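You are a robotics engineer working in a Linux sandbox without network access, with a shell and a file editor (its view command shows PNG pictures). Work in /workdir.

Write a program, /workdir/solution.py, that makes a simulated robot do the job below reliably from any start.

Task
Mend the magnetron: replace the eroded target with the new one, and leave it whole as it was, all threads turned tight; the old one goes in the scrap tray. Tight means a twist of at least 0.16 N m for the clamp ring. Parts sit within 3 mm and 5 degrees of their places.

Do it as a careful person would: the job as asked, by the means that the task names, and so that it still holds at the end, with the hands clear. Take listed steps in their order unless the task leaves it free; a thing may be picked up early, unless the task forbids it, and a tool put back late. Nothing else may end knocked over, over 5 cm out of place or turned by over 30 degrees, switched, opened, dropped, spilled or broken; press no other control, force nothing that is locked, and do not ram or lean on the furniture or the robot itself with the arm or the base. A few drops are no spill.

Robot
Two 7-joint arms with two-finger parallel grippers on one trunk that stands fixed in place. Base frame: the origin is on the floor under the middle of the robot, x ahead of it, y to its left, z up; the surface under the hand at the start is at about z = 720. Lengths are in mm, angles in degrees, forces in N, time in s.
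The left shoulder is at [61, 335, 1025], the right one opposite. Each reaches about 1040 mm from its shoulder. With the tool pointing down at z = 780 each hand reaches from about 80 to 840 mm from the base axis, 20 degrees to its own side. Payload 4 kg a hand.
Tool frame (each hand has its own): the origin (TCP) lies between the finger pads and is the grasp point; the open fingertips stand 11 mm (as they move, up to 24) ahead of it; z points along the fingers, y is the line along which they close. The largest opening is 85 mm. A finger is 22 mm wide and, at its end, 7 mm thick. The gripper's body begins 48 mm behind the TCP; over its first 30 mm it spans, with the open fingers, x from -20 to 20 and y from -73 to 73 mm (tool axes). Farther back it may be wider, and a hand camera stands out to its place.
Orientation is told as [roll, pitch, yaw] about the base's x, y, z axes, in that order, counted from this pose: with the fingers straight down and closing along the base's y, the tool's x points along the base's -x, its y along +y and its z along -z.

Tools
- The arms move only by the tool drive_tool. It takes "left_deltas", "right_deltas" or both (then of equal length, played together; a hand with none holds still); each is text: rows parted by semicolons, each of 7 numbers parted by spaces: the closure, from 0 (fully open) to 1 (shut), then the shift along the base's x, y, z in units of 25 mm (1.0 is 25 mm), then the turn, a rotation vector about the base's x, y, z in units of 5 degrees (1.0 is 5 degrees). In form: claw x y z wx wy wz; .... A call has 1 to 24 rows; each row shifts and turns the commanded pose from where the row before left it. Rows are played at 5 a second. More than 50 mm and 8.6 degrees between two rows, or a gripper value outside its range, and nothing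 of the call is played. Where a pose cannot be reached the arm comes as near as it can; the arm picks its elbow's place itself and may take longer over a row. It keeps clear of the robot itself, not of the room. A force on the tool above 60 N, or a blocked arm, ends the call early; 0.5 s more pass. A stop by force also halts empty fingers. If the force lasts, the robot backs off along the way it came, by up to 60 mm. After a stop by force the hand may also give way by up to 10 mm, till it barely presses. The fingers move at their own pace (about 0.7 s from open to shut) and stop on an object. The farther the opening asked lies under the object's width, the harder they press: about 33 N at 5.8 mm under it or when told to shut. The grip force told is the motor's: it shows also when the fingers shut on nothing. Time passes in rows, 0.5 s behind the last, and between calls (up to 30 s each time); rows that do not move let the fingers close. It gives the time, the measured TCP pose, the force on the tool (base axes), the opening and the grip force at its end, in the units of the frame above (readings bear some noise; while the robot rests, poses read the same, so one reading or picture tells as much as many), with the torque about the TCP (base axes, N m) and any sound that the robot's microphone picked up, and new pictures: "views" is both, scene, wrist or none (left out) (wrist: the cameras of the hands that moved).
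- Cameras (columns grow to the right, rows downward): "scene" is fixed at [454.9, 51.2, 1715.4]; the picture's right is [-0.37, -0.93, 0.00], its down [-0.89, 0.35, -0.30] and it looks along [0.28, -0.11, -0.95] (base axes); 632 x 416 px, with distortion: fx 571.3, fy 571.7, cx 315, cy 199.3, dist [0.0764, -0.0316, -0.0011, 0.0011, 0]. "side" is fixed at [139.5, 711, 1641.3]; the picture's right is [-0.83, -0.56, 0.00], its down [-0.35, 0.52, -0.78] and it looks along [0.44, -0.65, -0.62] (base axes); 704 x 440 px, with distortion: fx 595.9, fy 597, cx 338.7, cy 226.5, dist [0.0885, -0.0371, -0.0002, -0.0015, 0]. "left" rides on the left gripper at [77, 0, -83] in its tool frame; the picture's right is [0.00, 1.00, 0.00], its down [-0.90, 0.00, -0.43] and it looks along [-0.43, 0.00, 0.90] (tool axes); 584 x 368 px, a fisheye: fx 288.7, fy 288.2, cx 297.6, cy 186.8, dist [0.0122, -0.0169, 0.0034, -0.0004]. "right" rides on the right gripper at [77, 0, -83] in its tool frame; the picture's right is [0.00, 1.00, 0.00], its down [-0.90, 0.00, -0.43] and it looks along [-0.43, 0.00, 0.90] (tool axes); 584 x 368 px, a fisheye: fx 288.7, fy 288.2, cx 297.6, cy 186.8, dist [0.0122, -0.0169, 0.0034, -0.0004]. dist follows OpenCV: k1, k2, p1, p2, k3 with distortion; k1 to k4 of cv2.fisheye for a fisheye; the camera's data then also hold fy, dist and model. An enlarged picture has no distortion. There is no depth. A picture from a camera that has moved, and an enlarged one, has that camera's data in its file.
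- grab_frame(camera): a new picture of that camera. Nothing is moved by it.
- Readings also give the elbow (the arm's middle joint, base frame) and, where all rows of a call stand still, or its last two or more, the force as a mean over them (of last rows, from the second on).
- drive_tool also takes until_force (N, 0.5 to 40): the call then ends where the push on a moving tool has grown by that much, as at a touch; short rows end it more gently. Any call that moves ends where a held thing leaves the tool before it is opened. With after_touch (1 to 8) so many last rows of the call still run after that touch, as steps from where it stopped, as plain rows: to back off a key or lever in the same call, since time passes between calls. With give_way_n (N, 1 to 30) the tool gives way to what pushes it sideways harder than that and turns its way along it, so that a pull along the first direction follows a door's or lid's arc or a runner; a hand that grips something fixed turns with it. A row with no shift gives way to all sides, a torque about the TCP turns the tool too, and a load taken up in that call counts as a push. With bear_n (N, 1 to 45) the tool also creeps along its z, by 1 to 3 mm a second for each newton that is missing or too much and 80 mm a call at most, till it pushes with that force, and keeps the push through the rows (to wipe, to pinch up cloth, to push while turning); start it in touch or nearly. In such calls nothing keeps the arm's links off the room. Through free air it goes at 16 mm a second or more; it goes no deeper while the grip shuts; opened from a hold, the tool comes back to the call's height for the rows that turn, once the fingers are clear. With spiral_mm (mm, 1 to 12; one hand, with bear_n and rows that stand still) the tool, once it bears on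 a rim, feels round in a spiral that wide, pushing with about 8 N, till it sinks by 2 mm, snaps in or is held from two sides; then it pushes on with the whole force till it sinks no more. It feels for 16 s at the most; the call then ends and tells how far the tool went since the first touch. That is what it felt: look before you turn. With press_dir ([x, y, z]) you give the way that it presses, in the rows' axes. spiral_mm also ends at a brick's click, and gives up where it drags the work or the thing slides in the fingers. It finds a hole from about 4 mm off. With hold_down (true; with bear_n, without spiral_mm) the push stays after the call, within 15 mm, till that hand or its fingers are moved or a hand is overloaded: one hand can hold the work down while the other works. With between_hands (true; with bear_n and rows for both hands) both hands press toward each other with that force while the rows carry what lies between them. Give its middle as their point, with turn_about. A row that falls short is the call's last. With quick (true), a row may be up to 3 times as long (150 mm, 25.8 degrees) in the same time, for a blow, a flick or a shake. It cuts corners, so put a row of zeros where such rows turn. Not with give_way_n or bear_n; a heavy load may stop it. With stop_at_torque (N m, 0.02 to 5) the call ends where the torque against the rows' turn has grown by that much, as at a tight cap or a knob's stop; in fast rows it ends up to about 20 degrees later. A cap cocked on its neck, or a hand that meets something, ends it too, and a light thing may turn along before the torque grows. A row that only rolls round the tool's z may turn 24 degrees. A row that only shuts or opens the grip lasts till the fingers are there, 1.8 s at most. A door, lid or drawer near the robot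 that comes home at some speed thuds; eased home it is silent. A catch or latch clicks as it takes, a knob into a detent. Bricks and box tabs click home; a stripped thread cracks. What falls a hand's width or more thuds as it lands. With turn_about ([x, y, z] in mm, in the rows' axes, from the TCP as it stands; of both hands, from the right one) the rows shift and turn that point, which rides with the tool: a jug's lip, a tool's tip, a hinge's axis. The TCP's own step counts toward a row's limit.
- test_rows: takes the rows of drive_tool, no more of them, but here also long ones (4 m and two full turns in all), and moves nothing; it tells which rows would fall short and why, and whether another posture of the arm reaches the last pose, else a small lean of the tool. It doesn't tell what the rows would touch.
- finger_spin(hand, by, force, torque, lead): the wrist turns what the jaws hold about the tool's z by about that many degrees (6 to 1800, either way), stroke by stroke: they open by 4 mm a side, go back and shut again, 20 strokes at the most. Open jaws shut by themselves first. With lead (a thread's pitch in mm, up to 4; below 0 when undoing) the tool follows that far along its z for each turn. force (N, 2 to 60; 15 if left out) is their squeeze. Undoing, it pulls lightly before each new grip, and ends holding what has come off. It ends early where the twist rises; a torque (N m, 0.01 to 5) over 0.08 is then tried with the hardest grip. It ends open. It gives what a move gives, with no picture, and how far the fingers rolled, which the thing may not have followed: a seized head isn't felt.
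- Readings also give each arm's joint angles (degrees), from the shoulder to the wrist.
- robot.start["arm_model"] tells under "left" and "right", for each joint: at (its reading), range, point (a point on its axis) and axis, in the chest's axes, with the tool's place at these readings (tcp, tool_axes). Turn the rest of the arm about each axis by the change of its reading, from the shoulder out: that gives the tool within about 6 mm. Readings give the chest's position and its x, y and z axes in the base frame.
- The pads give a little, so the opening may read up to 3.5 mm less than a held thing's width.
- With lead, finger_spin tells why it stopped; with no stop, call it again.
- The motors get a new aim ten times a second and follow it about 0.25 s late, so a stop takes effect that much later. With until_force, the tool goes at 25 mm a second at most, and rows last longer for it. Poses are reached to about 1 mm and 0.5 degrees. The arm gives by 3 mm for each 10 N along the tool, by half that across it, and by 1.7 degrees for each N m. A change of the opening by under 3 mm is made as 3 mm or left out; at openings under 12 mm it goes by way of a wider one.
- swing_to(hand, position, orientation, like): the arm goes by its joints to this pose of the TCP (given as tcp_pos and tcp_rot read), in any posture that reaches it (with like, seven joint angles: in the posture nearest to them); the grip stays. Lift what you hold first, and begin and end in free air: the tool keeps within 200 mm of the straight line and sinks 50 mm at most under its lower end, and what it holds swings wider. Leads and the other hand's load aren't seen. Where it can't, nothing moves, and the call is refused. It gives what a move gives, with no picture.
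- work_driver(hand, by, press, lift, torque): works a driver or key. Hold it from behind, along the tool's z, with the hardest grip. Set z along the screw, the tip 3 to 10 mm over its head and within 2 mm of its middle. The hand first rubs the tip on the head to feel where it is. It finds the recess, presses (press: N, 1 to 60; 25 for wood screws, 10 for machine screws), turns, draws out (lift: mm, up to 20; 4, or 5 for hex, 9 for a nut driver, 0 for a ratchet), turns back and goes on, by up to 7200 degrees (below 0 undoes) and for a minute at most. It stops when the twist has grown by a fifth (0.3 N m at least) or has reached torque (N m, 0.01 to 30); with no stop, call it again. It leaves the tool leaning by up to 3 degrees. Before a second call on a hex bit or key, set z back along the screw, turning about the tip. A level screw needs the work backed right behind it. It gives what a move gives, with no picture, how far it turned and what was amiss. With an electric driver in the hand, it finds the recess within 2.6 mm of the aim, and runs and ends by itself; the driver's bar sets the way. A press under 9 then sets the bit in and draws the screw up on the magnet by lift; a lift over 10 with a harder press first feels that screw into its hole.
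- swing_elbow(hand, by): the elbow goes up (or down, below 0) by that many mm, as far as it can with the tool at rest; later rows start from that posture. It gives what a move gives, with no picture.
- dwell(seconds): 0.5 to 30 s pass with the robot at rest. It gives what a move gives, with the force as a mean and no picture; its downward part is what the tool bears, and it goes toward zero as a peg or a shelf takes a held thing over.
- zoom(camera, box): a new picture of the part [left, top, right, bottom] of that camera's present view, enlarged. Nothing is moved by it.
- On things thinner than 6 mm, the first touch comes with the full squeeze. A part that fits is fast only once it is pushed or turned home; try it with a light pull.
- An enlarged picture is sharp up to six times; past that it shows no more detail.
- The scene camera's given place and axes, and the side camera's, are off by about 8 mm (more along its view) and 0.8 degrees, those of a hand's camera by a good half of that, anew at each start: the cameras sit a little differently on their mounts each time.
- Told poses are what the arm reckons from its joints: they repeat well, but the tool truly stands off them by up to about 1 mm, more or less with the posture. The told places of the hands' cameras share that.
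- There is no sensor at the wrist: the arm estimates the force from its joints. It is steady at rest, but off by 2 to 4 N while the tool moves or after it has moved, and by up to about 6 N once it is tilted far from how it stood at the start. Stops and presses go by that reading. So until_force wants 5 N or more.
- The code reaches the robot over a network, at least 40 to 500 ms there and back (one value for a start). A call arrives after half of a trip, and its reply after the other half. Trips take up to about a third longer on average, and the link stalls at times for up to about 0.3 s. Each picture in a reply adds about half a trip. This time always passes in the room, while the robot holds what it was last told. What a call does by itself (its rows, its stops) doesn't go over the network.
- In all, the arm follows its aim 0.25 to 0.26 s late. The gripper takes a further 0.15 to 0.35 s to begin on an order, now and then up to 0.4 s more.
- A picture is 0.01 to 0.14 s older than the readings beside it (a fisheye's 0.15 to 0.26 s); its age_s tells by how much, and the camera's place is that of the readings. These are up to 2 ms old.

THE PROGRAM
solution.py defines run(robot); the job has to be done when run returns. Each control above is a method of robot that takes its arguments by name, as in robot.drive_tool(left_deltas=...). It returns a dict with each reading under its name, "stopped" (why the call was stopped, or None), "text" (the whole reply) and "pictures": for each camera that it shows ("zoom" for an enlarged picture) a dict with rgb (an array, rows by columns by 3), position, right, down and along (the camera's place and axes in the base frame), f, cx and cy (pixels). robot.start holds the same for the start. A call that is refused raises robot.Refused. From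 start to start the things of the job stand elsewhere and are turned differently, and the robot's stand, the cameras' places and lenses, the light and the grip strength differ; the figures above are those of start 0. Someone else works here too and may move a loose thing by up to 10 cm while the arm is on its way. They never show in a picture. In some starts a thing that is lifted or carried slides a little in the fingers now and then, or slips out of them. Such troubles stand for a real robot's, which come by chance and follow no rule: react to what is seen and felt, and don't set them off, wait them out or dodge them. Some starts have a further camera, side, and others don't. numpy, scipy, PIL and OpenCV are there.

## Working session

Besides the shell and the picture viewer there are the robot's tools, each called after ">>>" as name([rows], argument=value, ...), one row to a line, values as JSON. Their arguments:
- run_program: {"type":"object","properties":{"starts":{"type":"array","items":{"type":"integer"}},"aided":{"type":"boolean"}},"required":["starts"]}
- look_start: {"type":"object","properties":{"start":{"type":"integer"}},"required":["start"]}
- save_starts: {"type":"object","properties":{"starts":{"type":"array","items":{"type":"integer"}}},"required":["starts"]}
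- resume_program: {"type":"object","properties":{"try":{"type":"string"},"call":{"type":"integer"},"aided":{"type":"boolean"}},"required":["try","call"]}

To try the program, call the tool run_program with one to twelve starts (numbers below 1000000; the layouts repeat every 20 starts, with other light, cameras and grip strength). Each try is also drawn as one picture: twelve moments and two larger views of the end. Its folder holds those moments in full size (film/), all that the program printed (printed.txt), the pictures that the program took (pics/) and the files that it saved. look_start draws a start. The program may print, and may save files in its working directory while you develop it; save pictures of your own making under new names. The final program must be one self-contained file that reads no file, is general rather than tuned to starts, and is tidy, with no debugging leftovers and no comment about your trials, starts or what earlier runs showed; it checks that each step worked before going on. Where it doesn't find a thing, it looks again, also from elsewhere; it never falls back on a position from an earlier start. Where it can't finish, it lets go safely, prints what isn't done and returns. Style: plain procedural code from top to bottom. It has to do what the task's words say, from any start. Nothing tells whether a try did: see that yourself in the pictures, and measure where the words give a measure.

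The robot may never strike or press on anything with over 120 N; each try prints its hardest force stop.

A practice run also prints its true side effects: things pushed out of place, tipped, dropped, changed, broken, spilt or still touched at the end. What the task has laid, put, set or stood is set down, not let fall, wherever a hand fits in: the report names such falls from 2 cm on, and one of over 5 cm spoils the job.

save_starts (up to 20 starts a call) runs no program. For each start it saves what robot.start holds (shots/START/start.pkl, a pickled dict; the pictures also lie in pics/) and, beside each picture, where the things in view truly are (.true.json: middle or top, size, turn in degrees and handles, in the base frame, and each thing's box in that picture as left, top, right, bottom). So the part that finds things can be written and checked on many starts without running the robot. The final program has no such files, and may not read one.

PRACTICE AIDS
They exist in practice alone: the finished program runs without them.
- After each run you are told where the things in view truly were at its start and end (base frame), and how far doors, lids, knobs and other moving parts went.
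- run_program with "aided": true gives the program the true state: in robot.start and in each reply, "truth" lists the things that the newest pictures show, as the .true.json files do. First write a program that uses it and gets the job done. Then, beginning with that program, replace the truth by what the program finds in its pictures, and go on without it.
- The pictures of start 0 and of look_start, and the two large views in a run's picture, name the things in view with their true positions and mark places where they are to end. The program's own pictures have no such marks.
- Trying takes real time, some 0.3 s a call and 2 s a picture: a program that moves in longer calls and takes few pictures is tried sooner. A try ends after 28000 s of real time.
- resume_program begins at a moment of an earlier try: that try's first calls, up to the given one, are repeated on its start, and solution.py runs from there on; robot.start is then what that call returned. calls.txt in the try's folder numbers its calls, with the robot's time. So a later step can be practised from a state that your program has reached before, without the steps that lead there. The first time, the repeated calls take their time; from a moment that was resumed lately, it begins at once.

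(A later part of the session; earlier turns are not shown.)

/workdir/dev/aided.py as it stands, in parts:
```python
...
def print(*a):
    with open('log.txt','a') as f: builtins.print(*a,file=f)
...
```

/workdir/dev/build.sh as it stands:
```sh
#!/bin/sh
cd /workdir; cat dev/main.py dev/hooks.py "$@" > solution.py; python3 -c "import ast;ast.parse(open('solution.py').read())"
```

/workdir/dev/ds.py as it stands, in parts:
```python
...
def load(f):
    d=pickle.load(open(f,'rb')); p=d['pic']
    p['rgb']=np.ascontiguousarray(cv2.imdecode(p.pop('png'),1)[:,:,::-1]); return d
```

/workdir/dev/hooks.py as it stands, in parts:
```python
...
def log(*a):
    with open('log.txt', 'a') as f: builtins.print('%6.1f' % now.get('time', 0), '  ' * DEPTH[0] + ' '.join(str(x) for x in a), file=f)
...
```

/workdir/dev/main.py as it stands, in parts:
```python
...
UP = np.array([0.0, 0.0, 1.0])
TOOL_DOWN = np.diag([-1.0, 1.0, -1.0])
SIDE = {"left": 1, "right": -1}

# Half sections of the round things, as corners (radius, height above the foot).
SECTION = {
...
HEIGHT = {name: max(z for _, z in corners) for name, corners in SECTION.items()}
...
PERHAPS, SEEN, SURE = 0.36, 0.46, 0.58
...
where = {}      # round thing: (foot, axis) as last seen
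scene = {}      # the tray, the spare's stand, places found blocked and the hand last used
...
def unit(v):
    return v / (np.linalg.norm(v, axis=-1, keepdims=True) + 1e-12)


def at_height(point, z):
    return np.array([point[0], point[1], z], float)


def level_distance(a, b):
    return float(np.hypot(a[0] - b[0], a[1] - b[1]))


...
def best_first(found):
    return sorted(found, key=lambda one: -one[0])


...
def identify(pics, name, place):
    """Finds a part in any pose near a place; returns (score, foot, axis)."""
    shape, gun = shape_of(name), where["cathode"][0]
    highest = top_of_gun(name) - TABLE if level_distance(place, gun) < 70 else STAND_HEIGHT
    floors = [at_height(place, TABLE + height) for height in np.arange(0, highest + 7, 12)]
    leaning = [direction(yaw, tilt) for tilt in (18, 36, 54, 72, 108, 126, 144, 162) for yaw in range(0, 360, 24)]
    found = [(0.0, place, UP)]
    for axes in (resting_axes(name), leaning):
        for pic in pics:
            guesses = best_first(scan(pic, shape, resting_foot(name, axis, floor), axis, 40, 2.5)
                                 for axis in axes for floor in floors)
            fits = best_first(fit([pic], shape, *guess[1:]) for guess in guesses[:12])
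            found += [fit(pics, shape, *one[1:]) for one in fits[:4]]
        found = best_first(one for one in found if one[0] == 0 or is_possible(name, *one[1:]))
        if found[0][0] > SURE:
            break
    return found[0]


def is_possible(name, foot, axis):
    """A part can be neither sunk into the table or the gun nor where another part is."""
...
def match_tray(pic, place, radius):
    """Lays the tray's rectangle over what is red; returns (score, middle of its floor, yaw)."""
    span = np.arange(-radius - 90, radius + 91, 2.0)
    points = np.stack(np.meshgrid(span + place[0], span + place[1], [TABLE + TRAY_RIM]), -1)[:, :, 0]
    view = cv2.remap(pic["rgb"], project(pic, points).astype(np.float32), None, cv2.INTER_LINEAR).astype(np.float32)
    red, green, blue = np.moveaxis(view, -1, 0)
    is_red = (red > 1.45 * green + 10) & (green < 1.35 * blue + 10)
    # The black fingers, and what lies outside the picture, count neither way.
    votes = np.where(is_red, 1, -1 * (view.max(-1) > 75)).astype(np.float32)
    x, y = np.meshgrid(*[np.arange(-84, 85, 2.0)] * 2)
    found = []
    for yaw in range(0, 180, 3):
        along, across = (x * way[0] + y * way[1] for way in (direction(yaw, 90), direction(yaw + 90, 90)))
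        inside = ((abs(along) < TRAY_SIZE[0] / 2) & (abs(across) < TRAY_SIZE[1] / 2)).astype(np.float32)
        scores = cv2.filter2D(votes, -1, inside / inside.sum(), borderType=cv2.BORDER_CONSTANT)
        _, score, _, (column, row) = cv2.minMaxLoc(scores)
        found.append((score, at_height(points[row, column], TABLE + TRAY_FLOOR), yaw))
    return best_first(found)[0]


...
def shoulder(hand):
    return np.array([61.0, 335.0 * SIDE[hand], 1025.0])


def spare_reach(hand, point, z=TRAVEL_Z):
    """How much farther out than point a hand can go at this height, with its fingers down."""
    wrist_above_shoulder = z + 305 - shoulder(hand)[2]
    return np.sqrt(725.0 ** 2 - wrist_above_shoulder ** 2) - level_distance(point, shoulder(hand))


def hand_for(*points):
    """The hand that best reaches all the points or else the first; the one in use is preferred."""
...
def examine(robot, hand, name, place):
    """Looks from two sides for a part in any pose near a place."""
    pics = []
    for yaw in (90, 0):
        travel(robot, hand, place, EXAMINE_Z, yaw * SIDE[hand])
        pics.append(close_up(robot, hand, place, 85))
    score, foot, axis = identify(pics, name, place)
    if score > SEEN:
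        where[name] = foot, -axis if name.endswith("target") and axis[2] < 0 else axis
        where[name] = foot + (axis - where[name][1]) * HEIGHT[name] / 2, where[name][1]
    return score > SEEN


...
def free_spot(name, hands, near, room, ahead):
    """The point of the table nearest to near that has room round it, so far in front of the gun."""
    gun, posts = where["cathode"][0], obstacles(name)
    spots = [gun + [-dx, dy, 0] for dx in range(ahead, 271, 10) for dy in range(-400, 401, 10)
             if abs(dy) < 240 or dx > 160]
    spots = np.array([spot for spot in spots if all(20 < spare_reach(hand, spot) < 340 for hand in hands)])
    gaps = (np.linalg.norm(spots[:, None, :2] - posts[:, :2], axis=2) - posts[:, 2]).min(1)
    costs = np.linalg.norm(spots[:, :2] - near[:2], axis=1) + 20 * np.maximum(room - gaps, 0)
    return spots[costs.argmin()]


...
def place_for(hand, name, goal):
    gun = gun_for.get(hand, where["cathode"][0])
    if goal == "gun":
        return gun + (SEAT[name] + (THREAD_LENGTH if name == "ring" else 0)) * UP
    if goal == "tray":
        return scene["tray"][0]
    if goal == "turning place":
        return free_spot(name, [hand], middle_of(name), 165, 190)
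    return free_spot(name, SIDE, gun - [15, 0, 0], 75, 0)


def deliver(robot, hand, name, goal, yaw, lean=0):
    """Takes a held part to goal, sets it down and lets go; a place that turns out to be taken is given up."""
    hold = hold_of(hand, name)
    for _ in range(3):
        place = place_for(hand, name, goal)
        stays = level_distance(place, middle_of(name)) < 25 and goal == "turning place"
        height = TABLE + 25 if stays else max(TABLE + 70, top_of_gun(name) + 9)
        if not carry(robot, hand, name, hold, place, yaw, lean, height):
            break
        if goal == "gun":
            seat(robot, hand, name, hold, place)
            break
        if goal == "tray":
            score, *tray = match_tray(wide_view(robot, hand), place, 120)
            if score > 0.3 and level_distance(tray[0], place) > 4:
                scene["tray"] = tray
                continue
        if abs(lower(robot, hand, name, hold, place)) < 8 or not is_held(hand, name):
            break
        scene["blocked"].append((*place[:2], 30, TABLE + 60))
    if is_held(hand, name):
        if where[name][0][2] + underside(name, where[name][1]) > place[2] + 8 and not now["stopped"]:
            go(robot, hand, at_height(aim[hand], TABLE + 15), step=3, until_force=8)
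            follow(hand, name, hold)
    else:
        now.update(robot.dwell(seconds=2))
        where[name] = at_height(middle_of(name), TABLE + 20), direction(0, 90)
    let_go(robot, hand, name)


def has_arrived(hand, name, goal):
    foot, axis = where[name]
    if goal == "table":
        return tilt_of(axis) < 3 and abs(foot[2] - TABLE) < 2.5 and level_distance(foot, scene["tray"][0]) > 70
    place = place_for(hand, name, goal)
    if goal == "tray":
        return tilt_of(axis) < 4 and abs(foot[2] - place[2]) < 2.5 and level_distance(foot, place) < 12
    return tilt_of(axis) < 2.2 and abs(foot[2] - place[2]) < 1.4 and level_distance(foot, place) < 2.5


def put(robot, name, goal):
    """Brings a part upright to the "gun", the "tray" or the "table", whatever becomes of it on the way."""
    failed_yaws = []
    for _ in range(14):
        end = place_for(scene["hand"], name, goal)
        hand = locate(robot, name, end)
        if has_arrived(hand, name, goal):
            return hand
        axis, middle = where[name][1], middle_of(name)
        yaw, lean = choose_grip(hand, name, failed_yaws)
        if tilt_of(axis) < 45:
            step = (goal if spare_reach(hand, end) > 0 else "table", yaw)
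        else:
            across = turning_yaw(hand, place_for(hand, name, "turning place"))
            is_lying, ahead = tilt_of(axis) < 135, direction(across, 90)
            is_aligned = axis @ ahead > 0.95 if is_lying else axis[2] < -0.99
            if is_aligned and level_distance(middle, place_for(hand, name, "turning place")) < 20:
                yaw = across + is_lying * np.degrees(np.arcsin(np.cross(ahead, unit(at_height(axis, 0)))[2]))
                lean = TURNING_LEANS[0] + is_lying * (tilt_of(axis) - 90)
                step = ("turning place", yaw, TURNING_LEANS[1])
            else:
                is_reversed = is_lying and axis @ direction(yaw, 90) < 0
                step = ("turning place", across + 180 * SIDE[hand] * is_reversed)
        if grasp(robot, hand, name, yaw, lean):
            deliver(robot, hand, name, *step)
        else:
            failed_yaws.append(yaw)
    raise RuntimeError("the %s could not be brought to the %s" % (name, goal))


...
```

```bash
cd /workdir && wc runs/015_start20/log.txt && cut -c1-220 runs/015_start20/log.txt | tail -120
```

```text
  192  3162 18742 runs/015_start20/log.txt
 225.6   deliver -> None op 62.1 F [1.2, 0.5, -0.3] p [509.8, -139.9, 793.6] r [-0.1, 0.0, -14.9] j7 108.6 
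 225.6   > put  ring table
 227.5     pic 21
 227.5     match_near {} {} [ 509.4 -140.1  723.3] T0.1@30 12 (-4,0,4) -> (0.66,[ 509.2 -140.2  720.2],T0.3@-28)  
 227.5     glance  right ring -> True mid [ 509.2 -140.2  729.9] T0.3@-28 TRUE [510.0, -140.0, 730.0] tilt 0 
 227.5   put -> right  
 227.5 > put  old target tray
 232.7   pic 22
 232.7   match_near {} {} [599.6 -40.1 782.3] T0.0@0 12 (-4,0,4) -> (0.68,[598.4 -39.9 783.6],T2.5@-30)  
 232.7   glance  right old target -> True mid [598.5 -40.0 787.6] T2.5@-30 TRUE [600.0, -40.0, 786.0] tilt 0 
 240.8   grasp  right old target 0 0 -> True op 38.1 F [1.4, 0.9, -0.1] p [599.0, -40.2, 808.2] r [0.1, 0.1, 0.1] j7 128.1 
 240.8   > deliver  right old target table 0
 245.2     carry  right old target ([ 0.5  0.0 20.6],T177.9@-180) [ 409.6 -130.1  720.0] 0 0 793.10 -> True op 38.1 F [2.4, 2.2, -0.7] p [410.3, -130.0, 818.4] r [0.1, 0.0, 0.1] j7 110.8 
 252.1     lower  right old target ([ 0.5  0.0 20.6],T177.9@-180) [ 409.6 -130.1  720.0] -> 0.93 op 38.1 F [0.6, 0.6, -0.2] p [410.2, -130.1, 746.2] r [0.2, 0.1, 0.1] j7 103.4 
 254.8   deliver -> None op 49.6 F [-0.3, 3.2, -0.3] p [409.6, -130.0, 790.9] r [-0.3, 0.1, 0.1] j7 107.8 
 256.7   pic 23
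 256.7   match_near {} {} [ 409.6 -130.0  721.6] T2.2@-5 12 (-4,0,4) -> (0.73,[ 410.6 -130.1  720.3],T1.4@33)  
 256.7   glance  right old target -> True mid [ 410.7 -130.1  724.3] T1.4@33 TRUE [411.0, -130.0, 724.0] tilt 0 
 264.7   grasp  right old target 0 0 -> True op 38.1 F [0.2, 0.5, 0.5] p [410.8, -129.7, 746.2] r [-0.4, 0.1, -0.2] j7 103.0 
 264.7   > deliver  right old target table 0
 269.0     carry  right old target ([ 0.1 -0.0 21.9],T178.9@180) [ 409.6 -130.1  720.0] 0 0 793.10 -> True op 38.1 F [0.0, -0.3, -1.3] p [409.2, -129.8, 820.1] r [-0.4, 0.1, -0.2] j7 110.4 
 276.1     lower  right old target ([ 0.1 -0.0 21.9],T178.9@180) [ 409.6 -130.1  720.0] -> 0.03 op 38.1 F [-0.1, 1.0, 0.3] p [409.0, -130.2, 746.3] r [-0.4, 0.1, -0.2] j7 102.7 
 278.8   deliver -> None op 49.6 F [0.5, 1.0, 0.3] p [408.6, -129.6, 791.5] r [0.1, 0.1, -0.2] j7 107.6 
 280.6   pic 24
 280.6   match_near {} {} [ 408.8 -130.4  720.4] T1.2@18 12 (-4,0,4) -> (0.73,[ 409.0 -129.5  720.0],T1.6@26)  
 280.6   glance  right old target -> True mid [ 409.1 -129.4  724.0] T1.6@26 TRUE [409.0, -129.0, 724.0] tilt 0 
 288.7   grasp  right old target 0 0 -> True op 38.1 F [0.8, 1.8, -0.6] p [409.5, -128.8, 745.6] r [0.1, -0.1, 0.3] j7 102.7 
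 288.7   > deliver  right old target table 0
 293.1     carry  right old target ([ 0.4 -0.0 21.6],T178.5@180) [ 409.6 -130.1  720.0] 0 0 793.10 -> True op 38.1 F [0.2, 0.9, -1.1] p [410.3, -129.9, 818.5] r [0.1, -0.1, 0.3] j7 110.7 
 300.1     lower  right old target ([ 0.4 -0.0 21.6],T178.5@180) [ 409.6 -130.1  720.0] -> -0.63 op 38.1 F [0.5, 1.0, 0.8] p [409.3, -129.8, 745.5] r [0.1, -0.1, 0.3] j7 102.8 
 302.7   deliver -> None op 49.6 F [0.2, 1.9, -0.3] p [409.4, -129.9, 791.0] r [0.1, -0.2, 0.3] j7 107.6 
 304.6   pic 25
 304.6   match_near {} {} [ 408.8 -129.8  719.9] T1.4@-3 12 (-4,0,4) -> (0.73,[ 409.3 -129.5  720.0],T1.1@12)  
 304.6   glance  right old target -> True mid [ 409.4 -129.5  724.0] T1.1@12 TRUE [410.0, -130.0, 724.0] tilt 0 
 312.7   grasp  right old target 0 0 -> True op 38.1 F [0.5, 1.7, -0.5] p [410.1, -129.4, 746.3] r [0.1, -0.1, -0.2] j7 102.5 
 312.7   > deliver  right old target table 0
 317.1     carry  right old target ([ 0.8 -0.0 22.3],T178.8@180) [ 409.6 -130.1  720.0] 0 0 793.10 -> True op 38.1 F [1.1, 0.3, -0.3] p [411.2, -130.3, 819.2] r [0.1, -0.1, -0.2] j7 110.5 
 324.0     lower  right old target ([ 0.8 -0.0 22.3],T178.8@180) [ 409.6 -130.1  720.0] -> -0.47 op 38.1 F [0.5, 1.6, 0.9] p [411.0, -129.9, 746.2] r [0.1, -0.1, -0.2] j7 102.7 
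 326.7   deliver -> None op 49.6 F [1.0, 1.0, 0.1] p [410.2, -129.8, 791.7] r [0.1, -0.2, -0.2] j7 107.4 
 328.6   pic 26
 328.6   match_near {} {} [ 410.2 -129.9  719.9] T1.1@-5 12 (-4,0,4) -> (0.73,[ 410.3 -129.7  720.1],T1.1@6)  
 328.6   glance  right old target -> True mid [ 410.4 -129.7  724.1] T1.1@6 TRUE [411.0, -130.0, 724.0] tilt 0 
 336.9   grasp  right old target 0 0 -> True op 38.1 F [1.0, 2.1, -0.7] p [410.7, -129.5, 745.8] r [0.0, 0.0, -0.2] j7 102.7 
 336.9   > deliver  right old target table 0
 341.3     carry  right old target ([ 0.3 -0.0 21.7],T178.9@180) [ 409.6 -130.1  720.0] 0 0 793.10 -> True op 38.1 F [1.0, 1.4, -0.1] p [409.1, -130.8, 819.6] r [0.0, 0.0, -0.2] j7 110.4 
 348.4     lower  right old target ([ 0.3 -0.0 21.7],T178.9@180) [ 409.6 -130.1  720.0] -> -0.30 op 38.1 F [0.7, 0.3, 0.6] p [409.3, -130.2, 745.8] r [0.0, 0.0, -0.2] j7 102.5 
 350.8   deliver -> None op 49.6 F [1.5, -0.2, 0.6] p [409.4, -130.3, 791.0] r [0.0, 0.0, -0.2] j7 107.3 
 352.7   pic 27
 352.7   match_near {} {} [ 408.9 -130.2  720.1] T1.1@0 12 (-4,0,4) -> (0.71,[ 409.3 -129.9  720.0],T1.1@8)  
 352.7   glance  right old target -> True mid [ 409.4 -129.9  724.0] T1.1@8 TRUE [410.0, -130.0, 724.0] tilt 0 
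 360.9   grasp  right old target 0 0 -> True op 38.1 F [0.7, 1.3, -0.2] p [409.4, -130.1, 745.6] r [0.0, 0.1, 0.3] j7 102.9 
 360.9   > deliver  right old target table 0
 365.3     carry  right old target ([-0.0  0.0 21.6],T179.0@180) [ 409.6 -130.1  720.0] 0 0 793.10 -> True op 38.1 F [0.6, 1.0, -0.1] p [409.8, -129.9, 818.9] r [0.0, 0.1, 0.3] j7 110.7 
 372.4     lower  right old target ([-0.0  0.0 21.6],T179.0@180) [ 409.6 -130.1  720.0] -> -0.45 op 38.1 F [0.6, 1.9, 1.3] p [409.8, -130.3, 745.5] r [0.0, 0.0, 0.3] j7 103.0 
 374.8   deliver -> None op 49.6 F [0.7, 1.5, -0.4] p [409.8, -130.7, 790.8] r [0.0, 0.0, 0.3] j7 107.8 
 376.6   pic 28
 376.6   match_near {} {} [ 409.7 -130.3  719.9] T1.0@0 12 (-4,0,4) -> (0.74,[ 409.6 -130.2  720.1],T1.4@23)  
 376.6   glance  right old target -> True mid [ 409.7 -130.2  724.1] T1.4@23 TRUE [410.0, -130.0, 724.0] tilt 0 
 384.9   grasp  right old target 0 0 -> True op 38.1 F [0.8, 0.8, 0.7] p [409.4, -130.7, 746.2] r [0.0, 0.1, -0.2] j7 102.7 
 384.9   > deliver  right old target table 0
 389.3     carry  right old target ([-0.3  0.0 22.1],T178.8@180) [ 409.6 -130.1  720.0] 0 0 793.10 -> True op 38.1 F [1.1, 0.9, -0.8] p [410.1, -130.3, 819.6] r [0.0, 0.1, -0.2] j7 110.5 
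 396.4     lower  right old target ([-0.3  0.0 22.1],T178.8@180) [ 409.6 -130.1  720.0] -> -0.16 op 38.1 F [0.8, 1.3, 1.3] p [407.6, -130.8, 746.3] r [0.0, 0.1, -0.2] j7 102.3 
 398.9   deliver -> None op 49.6 F [0.8, 1.8, -0.6] p [407.2, -130.6, 791.6] r [0.0, 0.0, -0.2] j7 107.1 
 400.8   pic 29
 400.8   match_near {} {} [ 407.8 -130.8  720.2] T1.3@0 12 (-4,0,4) -> (0.74,[ 407.6 -130.9  720.1],T1.2@7)  
 400.8   glance  right old target -> True mid [ 407.7 -130.9  724.1] T1.2@7 TRUE [408.0, -131.0, 724.0] tilt 0 
 408.9   grasp  right old target 0 0 -> True op 38.1 F [0.4, 0.8, 1.3] p [408.2, -130.9, 745.9] r [0.0, 0.2, -0.2] j7 102.4 
 408.9   > deliver  right old target table 0
 413.2     carry  right old target ([ 0.4 -0.0 21.8],T179.0@180) [ 409.6 -130.1  720.0] 0 0 793.10 -> True op 38.1 F [0.8, 1.1, -1.0] p [410.8, -129.5, 819.0] r [0.0, 0.2, -0.2] j7 110.5 
 420.5     lower  right old target ([ 0.4 -0.0 21.8],T179.0@180) [ 409.6 -130.1  720.0] -> -0.30 op 38.1 F [-0.4, 1.7, -0.5] p [408.6, -130.1, 745.8] r [-0.1, 0.2, -0.2] j7 102.5 
 423.0   deliver -> None op 49.6 F [0.7, 0.4, -1.1] p [409.6, -130.1, 790.9] r [0.0, 0.1, -0.2] j7 107.4 
 424.9   pic 30
 424.9   match_near {} {} [ 408.0 -130.1  720.0] T1.2@4 12 (-4,0,4) -> (0.72,[ 408.3 -129.9  719.8],T1.0@24)  
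 424.9   glance  right old target -> True mid [ 408.4 -129.9  723.8] T1.0@24 TRUE [409.0, -130.0, 724.0] tilt 0 
 432.9   grasp  right old target 0 0 -> True op 38.1 F [0.4, 0.9, 0.7] p [409.0, -130.1, 746.2] r [0.0, -0.4, 0.3] j7 102.0 
 432.9   > deliver  right old target table 0
 437.3     carry  right old target ([ 0.8  0.0 22.4],T178.7@180) [ 409.6 -130.1  720.0] 0 0 793.10 -> True op 38.1 F [0.8, 0.5, -0.2] p [411.3, -130.6, 820.8] r [-0.1, -0.3, 0.2] j7 110.5 
 444.5     lower  right old target ([ 0.8  0.0 22.4],T178.7@180) [ 409.6 -130.1  720.0] -> -0.65 op 38.1 F [0.0, 0.5, 0.9] p [409.8, -130.3, 746.2] r [-0.1, -0.4, 0.3] j7 102.2 
 447.1   deliver -> None op 49.6 F [3.0, 0.5, 0.2] p [409.2, -130.4, 791.1] r [-0.1, -0.4, 0.3] j7 107.0 
 449.0   pic 31
 449.0   match_near {} {} [ 409.1 -130.3  719.8] T0.9@6 12 (-4,0,4) -> (0.75,[ 409.2 -130.5  720.1],T1.2@13)  
 449.0   glance  right old target -> True mid [ 409.2 -130.4  724.1] T1.2@13 TRUE [410.0, -130.0, 724.0] tilt 0 
 457.1   grasp  right old target 0 0 -> True op 38.1 F [1.0, 2.1, -0.3] p [409.4, -130.3, 744.7] r [0.4, 0.2, -0.2] j7 102.7 
 457.1   > deliver  right old target table 0
 461.5     carry  right old target ([ 0.1 -0.0 20.6],T179.0@180) [ 409.6 -130.1  720.0] 0 0 793.10 -> True op 38.1 F [0.4, 1.3, -2.1] p [409.6, -130.5, 816.7] r [0.4, 0.2, -0.2] j7 110.3 
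 468.5     lower  right old target ([ 0.1 -0.0 20.6],T179.0@180) [ 409.6 -130.1  720.0] -> -0.33 op 38.1 F [0.5, -0.4, -0.4] p [410.2, -130.4, 744.6] r [0.4, 0.2, -0.1] j7 102.8 
 471.0   deliver -> None op 49.6 F [1.9, 1.5, -0.2] p [410.5, -130.4, 789.8] r [-0.1, 0.1, -0.2] j7 107.4 
 472.8   pic 32
 472.8   match_near {} {} [ 410.0 -130.2  720.0] T1.3@-18 12 (-4,0,4) -> (0.73,[ 410.0 -130.2  720.1],T1.3@22)  
 472.8   glance  right old target -> True mid [ 410.0 -130.2  724.1] T1.3@22 TRUE [410.0, -130.0, 724.0] tilt 0 
 481.0   grasp  right old target 0 0 -> True op 38.1 F [1.0, 0.4, -0.4] p [410.3, -129.9, 745.0] r [-0.2, -0.1, -0.2] j7 102.1 
 481.0   > deliver  right old target table 0
 485.4     carry  right old target ([ 0.3 -0.0 20.9],T178.7@180) [ 409.6 -130.1  720.0] 0 0 793.10 -> True op 38.1 F [0.8, 1.0, -0.9] p [410.5, -129.9, 818.6] r [-0.2, -0.1, -0.2] j7 109.9 
 492.5     lower  right old target ([ 0.3 -0.0 20.9],T178.7@180) [ 409.6 -130.1  720.0] -> -0.29 op 38.1 F [0.3, 1.4, 1.1] p [409.8, -129.9, 745.0] r [-0.2, -0.1, -0.2] j7 102.0 
 495.2   deliver -> None op 49.6 F [0.0, 2.1, 0.2] p [409.9, -130.6, 790.0] r [-0.2, -0.1, -0.2] j7 106.9 
 497.1   pic 33
 497.1   match_near {} {} [ 409.5 -130.0  720.1] T1.2@9 12 (-4,0,4) -> (0.74,[ 408.8 -130.1  720.1],T1.3@5)  
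 497.1   glance  right old target -> True mid [ 408.9 -130.1  724.1] T1.3@5 TRUE [410.0, -130.0, 724.0] tilt 0 
 505.2   grasp  right old target 0 0 -> True op 38.1 F [1.1, 1.4, -0.7] p [409.0, -130.5, 745.7] r [-0.1, -0.1, 0.3] j7 102.4 
 505.2   > deliver  right old target table 0
 509.6     carry  right old target ([ 0.2  0.0 21.6],T178.6@180) [ 409.6 -130.1  720.0] 0 0 793.10 -> True op 38.1 F [1.2, 1.0, -1.7] p [409.4, -130.1, 819.4] r [-0.2, -0.1, 0.3] j7 110.4 
 516.7     lower  right old target ([ 0.2  0.0 21.6],T178.6@180) [ 409.6 -130.1  720.0] -> -0.50 op 38.1 F [0.4, 1.1, 1.0] p [409.5, -130.1, 745.6] r [-0.2, -0.1, 0.3] j7 102.5 
 519.3   deliver -> None op 49.6 F [0.7, 1.0, -0.5] p [409.5, -130.2, 790.7] r [0.3, -0.1, 0.3] j7 107.5 
 521.2   pic 34
 521.2   match_near {} {} [ 409.3 -130.2  720.0] T1.3@8 12 (-4,0,4) -> (0.74,[ 409.2 -130.0  720.0],T1.2@23)  
 521.2   glance  right old target -> True mid [ 409.2 -129.9  724.0] T1.2@23 TRUE [410.0, -130.0, 724.0] tilt 0 
 529.5   grasp  right old target 0 0 -> True op 38.1 F [0.5, 1.1, -0.7] p [409.0, -130.1, 745.8] r [0.4, -0.1, -0.2] j7 102.1 
 529.5   > deliver  right old target table 0
 533.9     carry  right old target ([-0.2  0.0 21.8],T178.8@180) [ 409.6 -130.1  720.0] 0 0 793.10 -> True op 38.1 F [1.0, 2.5, -1.0] p [409.1, -130.7, 819.6] r [0.4, -0.1, -0.2] j7 110.1 
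 541.0     lower  right old target ([-0.2  0.0 21.8],T178.8@180) [ 409.6 -130.1  720.0] -> -0.54 op 38.1 F [0.5, 1.5, 0.5] p [409.0, -130.3, 745.7] r [0.4, 0.0, -0.2] j7 102.2 
 543.5   deliver -> None op 49.6 F [0.8, 1.3, 0.0] p [409.2, -130.4, 790.5] r [-0.1, -0.1, -0.2] j7 106.9 
 545.4   pic 35
 545.4   match_near {} {} [ 409.1 -130.1  719.9] T1.3@-18 12 (-4,0,4) -> (0.74,[ 409.5 -129.9  719.9],T1.2@10)  
 545.4   glance  right old target -> True mid [ 409.5 -129.9  723.9] T1.2@10 TRUE [410.0, -130.0, 724.0] tilt 0 
 553.1   grasp  right old target 0 0 -> True op 38.1 F [1.3, -0.6, 1.4] p [409.9, -129.9, 745.6] r [-0.1, 0.0, 0.3] j7 102.6 
 553.1   > deliver  right old target table 0
 557.5     carry  right old target ([ 0.4  0.0 21.7],T178.8@180) [ 409.6 -130.1  720.0] 0 0 793.10 -> True op 38.1 F [0.6, 0.7, -2.0] p [410.3, -130.5, 818.9] r [-0.1, 0.0, 0.3] j7 110.5 
 564.6     lower  right old target ([ 0.4  0.0 21.7],T178.8@180) [ 409.6 -130.1  720.0] -> -0.28 op 38.1 F [1.1, 1.2, 0.0] p [408.8, -130.5, 745.8] r [-0.1, 0.0, 0.3] j7 102.5 
 567.2   deliver -> None op 49.6 F [0.2, 1.5, -0.6] p [409.4, -130.3, 791.6] r [-0.1, -0.1, 0.3] j7 107.4 
 570.8 END
```

```bash
cd /workdir && cut -c1-220 runs/015_start20/log.txt | head -74; ls runs; sed -n 1,60p dev/aided.py
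```

```text
   3.2 !! play left {} None err 1.0 aim [ 380.0  400.0 1020.0    0.0    0.0] [-71.5, 15.3, -71.7, 105.3, 15.3, 70.3, 175.3]
   4.8 > find_gun 
   9.4   pic 1
   9.4   likely_places {} {} (([0.0 0.0 0.0],T0.0@0)) 3 -> ([605.3 -42.9 776.0],[ 563.3 -366.9  776.0],[749.3 431.1 776.0])  
  10.9   pic 2
  10.9   match_near {} {} [605.3 -42.9 720.0] T0.0@0 12 (-8,0,8) -> (0.59,[604.5 -39.9 728.1],T0.3@135)  
  10.9 > calibrate  left
  16.0   pic 3
  16.0   match_near {} {} [604.5 -39.9 720.0] T0.0@0 24 (-10,-5,0,5,10) -> (0.59,[603.5 -38.8 729.0],T0.4@151)  
  19.5   pic 4
  19.5   match_near {} {} [604.5 -39.9 720.0] T0.0@0 24 (-10,-5,0,5,10) -> (0.58,[598.8 -36.2 728.9],T0.4@-126)  
  23.2   pic 5
  23.2   match_near {} {} [604.5 -39.9 720.0] T0.0@0 24 (-10,-5,0,5,10) -> (0.60,[595.8 -41.2 728.8],T0.5@-15)  
  26.8   pic 6
  26.8   match_near {} {} [604.5 -39.9 720.0] T0.0@0 24 (-10,-5,0,5,10) -> (0.58,[601.1 -43.8 728.8],T0.3@76)  
  26.8 calibrate -> None shift [ 2.9 -1.6  8.9] rot [-1.0  3.0  0.0] gun [599.8 -40.0 720.0] 
  26.8 > find_tray  [604.5 -39.9 720.0]
  36.8   pic 7
  36.8   match_tray {} [ 621.2  -39.2 1104.2] 300 -> (0.99,[ 743.2 -127.2  724.0],90)  
  39.0 pic 8
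  39.0 likely_places {} {} (([0.0 0.0 0.0],T0.0@0),([-4.0  0.0 18.9],T90.0@0),([-3.9 -1.0 18.9],T90.0@14),([-3.5 -2.0 18.9],T90.0@29),([-2.8 -2.8 18.9],T90.0@45),([-2.0 -3.5 18.9],T90.0@59),([-1.0 -3.9 18.9],T90.0@75),([
  40.7 pic 9
  40.7 identify ({}) new target [ 591.1 -221.3  724.0] -> (0.69,[ 589.3 -211.0  742.6],T1.5@-36)  
  40.7 > calibrate  right
  45.3   !! play left {} None err 2.2 aim [ 380.0  400.0 1020.0    0.0    0.0] [-70.6, 15.0, -70.6, 105.4, 15.0, 69.9, 175.4]
  51.6   pic 10
  51.6   match_near {} {} [599.8 -40.0 720.0] T0.0@0 24 (-10,-5,0,5,10) -> (0.57,[597.9 -44.4 725.5],T0.6@95)  
  54.9   pic 11
  54.9   match_near {} {} [599.8 -40.0 720.0] T0.0@0 24 (-10,-5,0,5,10) -> (0.56,[595.1 -38.7 725.3],T0.7@18)  
  58.3   pic 12
  58.3   match_near {} {} [599.8 -40.0 720.0] T0.0@0 24 (-10,-5,0,5,10) -> (0.56,[600.8 -35.9 725.5],T0.6@-55)  
  61.9   pic 13
  61.9   match_near {} {} [599.8 -40.0 720.0] T0.0@0 24 (-10,-5,0,5,10) -> (0.55,[604.1 -41.5 725.3],T0.6@-164)  
  61.9 calibrate -> None shift [-2.0  2.7  5.4] rot [-6.0  2.0 -0.0] gun [599.6 -40.1 720.0] 
  69.5 pic 14
  72.6 pic 15
  72.6 identify ({},{}) new target [ 589.4 -211.1  746.6] -> (0.65,[ 589.5 -209.6  743.5],T2.2@-152)  
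  72.6 examine  right new target [ 589.4 -211.1  746.6] -> True mid [ 589.4 -209.6  747.5] T2.2@-152 TRUE [590.0, -210.0, 748.0] tilt 0 
  72.6 > put  chimney table
  78.0   pic 16
  78.0   match_near {} {} [599.6 -40.1 798.0] T0.0@0 12 (-4,0,4) -> (0.69,[599.4 -39.8 798.2],T0.4@4)  
  78.0   glance  right chimney -> True mid [599.5 -39.8 815.2] T0.4@4 TRUE [600.0, -40.0, 815.0] tilt 0 
  86.2   grasp  right chimney 0 0 -> True op 55.2 F [1.0, 1.1, 0.2] p [599.9, -40.2, 829.5] r [0.0, -0.1, 0.0] j7 133.4 
  86.2   > deliver  right chimney table 0
  90.0     carry  right chimney ([ 0.4  0.0 14.3],T179.6@180) [469.6 -40.1 720.0] 0 0 813.50 -> True op 55.2 F [1.3, 0.7, -0.6] p [471.1, -39.8, 845.9] r [0.0, -0.2, 0.0] j7 120.6 
  98.2     lower  right chimney ([ 0.4  0.0 14.3],T179.6@180) [469.6 -40.1 720.0] -> -0.08 op 55.2 F [0.5, 1.0, -0.1] p [469.0, -39.4, 751.4] r [0.0, -0.1, 0.0] j7 115.6 
 100.8   deliver -> None op 68.8 F [1.1, 1.9, -0.4] p [469.2, -39.5, 797.0] r [0.0, -0.1, 0.0] j7 117.7 
 102.6   pic 17
 102.6   match_near {} {} [468.5 -39.4 720.1] T0.3@0 12 (-4,0,4) -> (0.64,[468.9 -39.3 720.3],T0.2@23)  
 102.6   glance  right chimney -> True mid [468.9 -39.3 737.3] T0.2@23 TRUE [469.0, -39.0, 737.0] tilt 0 
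 102.6 put -> right  
 102.6 > put  shield table
 107.3   pic 18
 107.3   match_near {} {} [599.6 -40.1 746.0] T0.0@0 12 (-4,0,4) -> (0.52,[599.0 -39.9 746.6],T0.3@-12)  
 107.3   glance  right shield -> True mid [599.1 -39.9 775.8] T0.3@-12 TRUE [600.0, -40.0, 775.0] tilt 0 
 115.4   grasp  right shield 0 0 -> True op 58.9 F [0.9, 1.7, -0.8] p [599.3, -39.7, 789.9] r [0.1, 0.1, 0.0] j7 132.1 
 115.4   > deliver  right shield table 0
 120.8     carry  right shield ([ 0.2 -0.0 14.1],T179.8@180) [519.6  59.9 720.0] 0 0 802.40 -> True op 58.9 F [1.0, 1.3, -1.7] p [520.2, 60.0, 846.4] r [0.0, 0.0, 0.0] j7 121.2 
 128.5     lower  right shield ([ 0.2 -0.0 14.1],T179.8@180) [519.6  59.9 720.0] -> 0.51 op 58.9 F [0.3, 0.2, -2.2] p [520.6, 60.0, 763.9] r [0.1, 0.1, 0.0] j7 119.1 
 131.2   deliver -> None op 71.5 F [1.3, 0.8, -0.8] p [520.2, 59.5, 809.1] r [0.1, 0.1, 0.0] j7 120.2 
 133.1   pic 19
 133.1   match_near {} {} [520.3  60.1 720.6] T0.3@-21 12 (-4,0,4) -> (0.55,[520.1  60.1 720.4],T0.6@1)  
 133.1   glance  right shield -> True mid [520.4  60.1 749.6] T0.6@1 TRUE [522.0, 60.0, 749.0] tilt 0 
 133.1 put -> right  
 133.1 > remove_ring 
 137.8   pic 20
 137.8   match_near {} {} [599.6 -40.1 774.0] T0.0@0 12 (-4,0,4) -> (0.62,[599.2 -39.8 774.4],T0.5@2)  
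 137.8   glance  right ring -> True mid [599.3 -39.8 784.1] T0.5@2 TRUE [600.0, -40.0, 784.0] tilt 0 
 149.1   grasp  right ring -255.00 0 -> True op 49.6 F [-1.6, 0.9, -0.1] p [599.7, -40.3, 798.9] r [0.1, -0.1, 105.2] j7 -77.2 
 212.0   > deliver  right ring table -15.00
 215.8     carry  right ring ([-0.2  0.0 14.8],T179.9@-180) [ 509.6 -140.1  720.0] -15.00 0 799.30 -> True op 49.6 F [1.1, 1.5, -1.9] p [508.9, -140.0, 825.5] r [-0.1, 0.0, -14.9] j7 110.4 
 223.1     lower  right ring ([-0.2  0.0 14.8],T179.9@-180) [ 509.6 -140.1  720.0] -> 3.21 op 49.6 F [-0.3, 2.1, -0.8] p [509.2, -140.0, 747.8] r [-0.1, 0.0, -14.9] j7 105.9 
 225.6   deliver -> None op 62.1 F [1.2, 0.5, -0.3] p [509.8, -139.9, 793.6] r [-0.1, 0.0, -14.9] j7 108.6 
 225.6   > put  ring table
002_start0
003_start0
004_start0
005_start0
006_start0
007_start0
008_start0
009_start3
010_start1
010_start2
010_start3
011_start0
011_start10
011_start11
011_start12
011_start13
011_start14
011_start4
011_start5
011_start6
011_start7
011_start8
011_start9
012_start6
014_start0
014_start6
015_start20
import numpy as np, cv2, pickle, builtins, json
from scipy.spatial.transform import Rotation as Rot
def print(*a):
    with open('log.txt','a') as f: builtins.print(*a,file=f)
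DOWN=np.diag([-1.,1.,-1.]); TABLE=720.
now={}; aim={}; claw={}; mount={}; lens={}; W={}
PART={'gun chimney':dict(d=56,h=34,seat=78,grip=31),'ground shield':dict(d=59,h=58,seat=26,grip=44),
      'clamp ring':dict(d=50,h=19,seat=54,grip=23),'eroded target':dict(d=38,h=8,seat=62,grip=25.5),'target':dict(d=38,h=8,seat=62,grip=25.5)}
def note(r):
    now.update(r); return r
def tcp(h): return np.array(now[h+'_tcp_pos'],float),Rot.from_euler('xyz',now[h+'_tcp_rot'],degrees=True)
def yaw(a): return Rot.from_euler('z',a,degrees=True)
def brief(tag,h):
    r=now
    print('%-10s'%tag,h[0],'t',r['time'],'p',r[h+'_tcp_pos'],'r',r[h+'_tcp_rot'],'F',r[h+'_force'],'Tz',r[h+'_wrist_torque'][2],'op',r[h+'_opening'],'j7',r[h+'_joint angles'][6],(r['stopped'] or '')[:90])
def play(robot,h,poses,**kw):
    for i in range(0,len(poses),24):
        rows=[]
        for p,R in poses[i:i+24]:
            d=np.r_[(p-aim[h][0])/25,(R*aim[h][1].inv()).as_rotvec(degrees=True)/5]
            rows.append('%.4f '%claw[h]+' '.join('%.4f'%v for v in d)); aim[h]=(p,R)
        r=note(robot.drive_tool(**{h+'_deltas':';'.join(rows)},**kw))
        if r['stopped']:
            aim[h]=tcp(h); brief('  stop',h); return r['stopped']
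def go(robot,h,p,R=None,step=40,op=None,roll=None,**kw):
    p0,R0=aim[h]; p=np.array(p,float); R=R0 if R is None else R
    if op is not None: claw[h]=1-op/85
    a=(R*R0.inv()).as_rotvec(degrees=True)[2] if roll is None else roll
    if roll is None:
        j=now[h+'_joint angles'][6]; s=1 if h=='right' else -1
        if abs(j+s*a)>168 and abs(a)>25: a-=360*np.sign(a)
    w=(R*(yaw(a)*R0).inv()).as_rotvec(degrees=True)
    pure=np.linalg.norm(p-p0)<3 and np.linalg.norm(w)<0.01
    n=int(max(1,np.ceil(np.linalg.norm(p-p0)/step),np.ceil((abs(a)+np.linalg.norm(w))/(15 if pure else 8))))
    return play(robot,h,[(p0+(p-p0)*t,Rot.from_rotvec(w*t,degrees=True)*yaw(a*t)*R0) for t in np.arange(1,n+1)/n],**kw)
def fingers(robot,h,op):
    claw[h]=1-op/85; return play(robot,h,[aim[h]])
def project(pic, pts):
    d = np.asarray(pts, float) - pic["position"]
    z = d @ pic["along"]; x, y = d @ pic["right"], d @ pic["down"]; k = pic.get("dist")
    if pic.get("model") == "fisheye":
        r = np.hypot(x, y) + 1e-9; t = np.arctan2(r, z); t2 = t*t
        s = t*(1+t2*(k[0]+t2*(k[1]+t2*(k[2]+t2*k[3]))))/r; u, v = x*s, y*s
    else:
        u, v = x/z, y/z
    return np.stack([pic["cx"]+pic["f"]*u, pic["cy"]+pic.get("fy", pic["f"])*v], -1)
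def cam_now(h):
    p,R=tcp(h); A=R.as_matrix()@DOWN; c=dict(lens[h])
    c['position']=p+A@mount[h][0]; c['right'],c['down'],c['along']=(A@mount[h][1]).T
    return c
N=[0]
def record(tag,h,pic,r):
    N[0]+=1
    d={k:v for k,v in pic.items() if k!='rgb'}; d['png']=cv2.imencode('.jpg',pic['rgb'][:,:,::-1],[1,97])[1]
    pickle.dump(dict(tag=tag,hand=h,pic=d,truth=r.get('truth'),now={k:v for k,v in now.items() if k.startswith(('left','right','time'))}),open('ds_%03d.pkl'%N[0],'wb'))
    for t in r.get('truth') or []: W[t['name']]=t
def look(robot,h,X,rad,tag):
    c=cam_now(h); u=project(c,X); s=rad/np.linalg.norm(X-c['position'])*c['f']
    box=[int(max(0,u[0]-s)),int(max(0,u[1]-s)),int(min(584,u[0]+s)),int(min(368,u[1]+s))]
    r=robot.zoom(camera=h,box=box); record(tag,h,r['pictures']['zoom'],r)
```

```bash
cd /workdir && python3 -c "
import pickle,numpy as np
s=pickle.load(open('shots/0/start.pkl','rb'))
import pprint; pprint.pprint(s['arm_model']['right'],width=200)
"; grep -n -i "tray\|deposit" runs/011_start0/log.txt | head; python3 - <<'E'
import json,glob,numpy as np
for i in range(20):
    seen={}
    for f in glob.glob(f'/workdir/shots/{i}/**/*.true.json',recursive=True):
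        d=json.load(open(f))
        for t in (d if isinstance(d,list) else d.get('things',[])): seen[t['name']]=t
    g=[t for n,t in seen.items() if 'tray' in n]
    c=[t for n,t in seen.items() if 'chimney' in n]
    if g:
        p=np.array(g[0].get('centre',g[0].get('top')))
        print(i,c[0].get('centre'),p,g[0].get('turn'),[round(np.hypot(p[0]-61,p[1]-335*s)) for s in (1,-1)])
E
```

```text
{'at': [-44.76, 30.05, -81.42, 83.58, 29.77, 91.12, 145.41],
 'axis': [[0.0, 0.0, 1.0], [0.7042, 0.71, 0.0], [-0.3555, 0.3526, -0.8656], [-0.5027, 0.7087, 0.4951], [-0.8228, -0.5679, -0.0225], [-0.5681, 0.823, -0.0015], [-0.0032, -0.0004, 1.0]],
 'point': [[60.0, -330.0, -128.4], [56.2, -333.8, 0.0], [126.5, -412.5, 182.1], [198.1, -482.2, 367.4], [366.4, -359.3, 375.2], [453.4, -299.0, 377.6], [453.9, -298.8, 210.2]],
 'range': [[-175.0, 175.0], [-126.0, 126.0], [-175.0, 175.0], [2.0, 145.0], [-175.0, 175.0], [-117.0, 117.0], [-175.0, 175.0]],
 'slides': [False, False, False, False, False, False, False],
 'tcp': [454.4, -298.7, 68.1],
 'tool_axes': [[-1.0, -0.0004, -0.0032], [-0.0004, 1.0, 0.0004], [0.0032, 0.0004, -1.0]]}
1:hand right gun [600. -40. 720.] tray [ 746. -127.  724.]
1 [650.0, -90.0, 815.0] [678.  34. 732.] None [687, 719]
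2 [600.0, 110.0, 815.0] [604. 247. 732.] None [550, 796]
3 [550.0, -40.0, 815.0] [533. 149. 732.] None [507, 676]
6 [600.0, 60.0, 815.0] [552. 247. 732.] None [499, 761]
8 [600.0, -40.0, 815.0] [545. 179. 732.] None [509, 706]
9 [600.0, 60.0, 815.0] [588. 214. 732.] None [541, 761]
10 [650.0, 60.0, 815.0] [679. 222. 732.] None [628, 832]
11 [650.0, -90.0, 815.0] [664.  78. 732.] None [655, 731]
12 [550.0, -40.0, 815.0] [477. 132. 732.] None [463, 625]
13 [600.0, 60.0, 815.0] [601. 276. 732.] None [543, 815]
14 [650.0, 10.0, 815.0] [622. 181. 732.] None [582, 762]
15 [550.0, 60.0, 815.0] [484. 263. 732.] None [429, 732]
16 [550.0, 110.0, 815.0] [484. 339. 732.] None [423, 796]
17 [550.0, 10.0, 815.0] [576. 171. 732.] None [540, 722]
18 [550.0, 60.0, 815.0] [418.  44. 732.] None [461, 521]
19 [550.0, 10.0, 815.0] [650. 168. 732.] None [612, 775]
```

```bash
cd /workdir && python3 - <<'E'
import re
p='dev/main.py'; s=open(p).read()
def rep(a,b):
    global s
    assert s.count(a)==1,(a,s.count(a)); s=s.replace(a,b)
rep('''    wrist_above_shoulder = z + 305 - shoulder(hand)[2]
    return np.sqrt(725.0 ** 2 - wrist_above_shoulder ** 2) - level_distance(point, shoulder(hand))''',
'''    wrist_above_shoulder = z + HAND_LENGTH - shoulder(hand)[2]
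    return np.sqrt(ARM_LENGTH ** 2 - wrist_above_shoulder ** 2) - level_distance(point, shoulder(hand))''')
rep('''SIDE = {"left": 1, "right": -1}
''','''SIDE = {"left": 1, "right": -1}
ARM_LENGTH, HAND_LENGTH = 728.0, 309.0
''')
rep('''    if goal == "tray":
        return scene["tray"][0]
''','''    if goal == "tray":
        middle = scene["tray"][0]
        return middle + np.clip(20 - spare_reach(hand, middle), 0, 12) * unit(at_height(shoulder(hand) - middle, 0))
''')
rep('''            if score > 0.3 and level_distance(tray[0], place) > 4:''','''            if score > 0.3 and level_distance(tray[0], scene["tray"][0]) > 6:''')
rep('''level_distance(foot, place) < 12
''','''level_distance(foot, place) < 20
''')
rep('''(goal if spare_reach(hand, end) > 0 else "table", yaw)''','''(goal if spare_reach(hand, end) > 0 or hand == hand_for(end) else "table", yaw)''')
rep('''        where[name] = foot, -axis if name.endswith("target") and axis[2] < 0 else axis
        where[name] = foot + (axis - where[name][1]) * HEIGHT[name] / 2, where[name][1]
''','''        is_either_way_up = name.endswith("target") and axis[2] < 0
        where[name] = (foot + axis * HEIGHT[name], -axis) if is_either_way_up else (foot, axis)
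''')
rep('''    found = [(0.0, place, UP)]
''','''    found = []
''')
rep('''        found = best_first(one for one in found if one[0] == 0 or is_possible(name, *one[1:]))
        if found[0][0] > SURE:
            break
    return found[0]
''','''        found = best_first(one for one in found if is_possible(name, *one[1:]))
        if found and found[0][0] > SURE:
            break
    return found[0] if found else (0.0, place, UP)
''')
rep('''    spots = np.array([spot for spot in spots if all(20 < spare_reach(hand, spot) < 340 for hand in hands)])
''','''    spots = np.array(spots)
    awkward = np.array([any(not 20 < spare_reach(hand, spot) < 340 for hand in hands) for spot in spots])
''')
rep('''+ 20 * np.maximum(room - gaps, 0)
''','''+ 20 * np.maximum(room - gaps, 0) + 1e4 * awkward
''')
open(p,'w').write(s)
E
sh dev/build.sh; cat > dev/sum.py <<'E'
import sys,glob,re,os
for d in sorted(glob.glob('/workdir/runs/%s*'%sys.argv[1])):
    if not os.path.exists(d+'/log.txt'): continue
    L=open(d+'/log.txt').read().split('\n')
    print('==',os.path.basename(d),L[-2][:12],open(d+'/printed.txt').read()[:150].replace('\n','|') if os.path.exists(d+'/printed.txt') else '')
    for l in L:
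        if ('!! play' in l and 'aim [ 380.0' not in l) or '-> False' in l or 'spin' in l or 'SOUND' in l and len(sys.argv)>2: print('   ',re.sub(' +',' ',l)[:230])
E
```

```text
(no output)
```

>>> run_program(starts=[20,21], aided=true)

```text
start 20: the program ran to its end; ended at 485 s after 273 calls; force stops 0; side effects: none; picture: runs/016_start20/film.png
truly, at the start (base frame, mm): target middle [590.0, -210.0, 748.0], turned -90.0 degrees; ground shield middle [600.0, -40.0, 775.0], turned -90.0 degrees; gun chimney middle [600.0, -40.0, 815.0], turned -90.0 degrees; clamp ring middle [600.0, -40.0, 784.0], turned -90.0 degrees; eroded target middle [600.0, -40.0, 786.0], turned -90.0 degrees; scrap top [746.0, -127.0, 724.0], turned -90.0 degrees; coated wafer middle [555.0, -450.0, 755.0], turned 0.0 degrees; dummy wafer middle [585.0, -450.0, 755.0], turned 0.0 degrees; baffle disc middle [615.0, -450.0, 755.0], turned 0.0 degrees; coated wafer middle [645.0, -450.0, 755.0], turned 0.0 degrees; coated wafer middle [675.0, -450.0, 755.0], turned 0.0 degrees; thumb nut middle [555.0, 310.0, 726.0], turned -90.0 degrees; scrap tray middle [746.0, -127.0, 732.0], turned -90.0 degrees; sulfur crucible middle [750.0, -525.0, 731.0], turned -84.0 degrees
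truly, at the end (base frame, mm): target middle [601.0, -40.0, 786.0], turned -90.0 degrees; ground shield middle [601.0, -40.0, 775.0], turned -90.0 degrees; gun chimney middle [600.0, -40.0, 815.0], turned -90.0 degrees; clamp ring middle [600.0, -40.0, 784.0], turned -116.0 degrees; eroded target middle [734.0, -131.0, 728.0], turned -90.0 degrees; scrap top [746.0, -127.0, 724.0], turned -90.0 degrees; coated wafer middle [555.0, -450.0, 755.0], turned 0.0 degrees; dummy wafer middle [585.0, -450.0, 755.0], turned 0.0 degrees; thumb nut middle [555.0, 375.0, 726.0], turned -90.0 degrees; ceramic insulator middle [555.0, 445.0, 729.0], turned -90.0 degrees; thumb nut middle [555.0, 310.0, 726.0], turned -90.0 degrees; ceramic insulator middle [555.0, 505.0, 729.0], turned -90.0 degrees; baffle disc middle [615.0, -450.0, 755.0], turned 0.0 degrees; coated wafer middle [645.0, -450.0, 755.0], turned 0.0 degrees; emitter block middle [630.0, 455.0, 727.0], turned -86.0 degrees; water cap middle [640.0, 340.0, 731.0], turned -90.0 degrees
The magnetron has its new target and is whole again; the eroded one is in the scrap tray.

start 21: the program ran to its end; ended at 542 s after 279 calls; force stops 0; side effects: none; picture: runs/016_start21/film.png
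truly, at the start (base frame, mm): target middle [640.0, -260.0, 748.0], turned -90.0 degrees; ground shield middle [650.0, -90.0, 775.0], turned -90.0 degrees; gun chimney middle [650.0, -90.0, 815.0], turned -90.0 degrees; clamp ring middle [650.0, -90.0, 784.0], turned -90.0 degrees; eroded target middle [650.0, -90.0, 786.0], turned -90.0 degrees; scrap top [678.0, 34.0, 724.0], turned -105.0 degrees; coated wafer middle [605.0, -500.0, 755.0], turned 0.0 degrees; dummy wafer middle [635.0, -500.0, 755.0], turned 0.0 degrees; scrap tray middle [678.0, 34.0, 732.0], turned -105.0 degrees; baffle disc middle [665.0, -500.0, 755.0], turned 0.0 degrees; thumb nut middle [605.0, 260.0, 726.0], turned -90.0 degrees; coated wafer middle [695.0, -500.0, 755.0], turned 0.0 degrees; thumb nut middle [605.0, 325.0, 726.0], turned -90.0 degrees; coated wafer middle [725.0, -500.0, 755.0], turned 0.0 degrees
truly, at the end (base frame, mm): target middle [650.0, -90.0, 786.0], turned -94.0 degrees; ground shield middle [650.0, -90.0, 775.0], turned -95.0 degrees; gun chimney middle [651.0, -90.0, 815.0], turned -88.0 degrees; clamp ring middle [650.0, -90.0, 784.0], turned -89.0 degrees; eroded target middle [666.0, 26.0, 728.0], turned -90.0 degrees; scrap top [678.0, 34.0, 724.0], turned -105.0 degrees; coated wafer middle [605.0, -500.0, 755.0], turned 0.0 degrees; ceramic insulator middle [605.0, 395.0, 729.0], turned -90.0 degrees; ceramic insulator middle [605.0, 455.0, 729.0], turned -90.0 degrees; thumb nut middle [605.0, 325.0, 726.0], turned -90.0 degrees; dummy wafer middle [635.0, -500.0, 755.0], turned 0.0 degrees; thumb nut middle [605.0, 260.0, 726.0], turned -90.0 degrees; baffle disc middle [665.0, -500.0, 755.0], turned 0.0 degrees; emitter block middle [680.0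, 405.0, 727.0], turned -86.0 degrees; coated wafer middle [695.0, -500.0, 755.0], turned 0.0 degrees; water cap middle [690.0, 290.0, 731.0], turned -90.0 degrees
The magnetron has its new target and is whole again; the eroded one is in the scrap tray.
```

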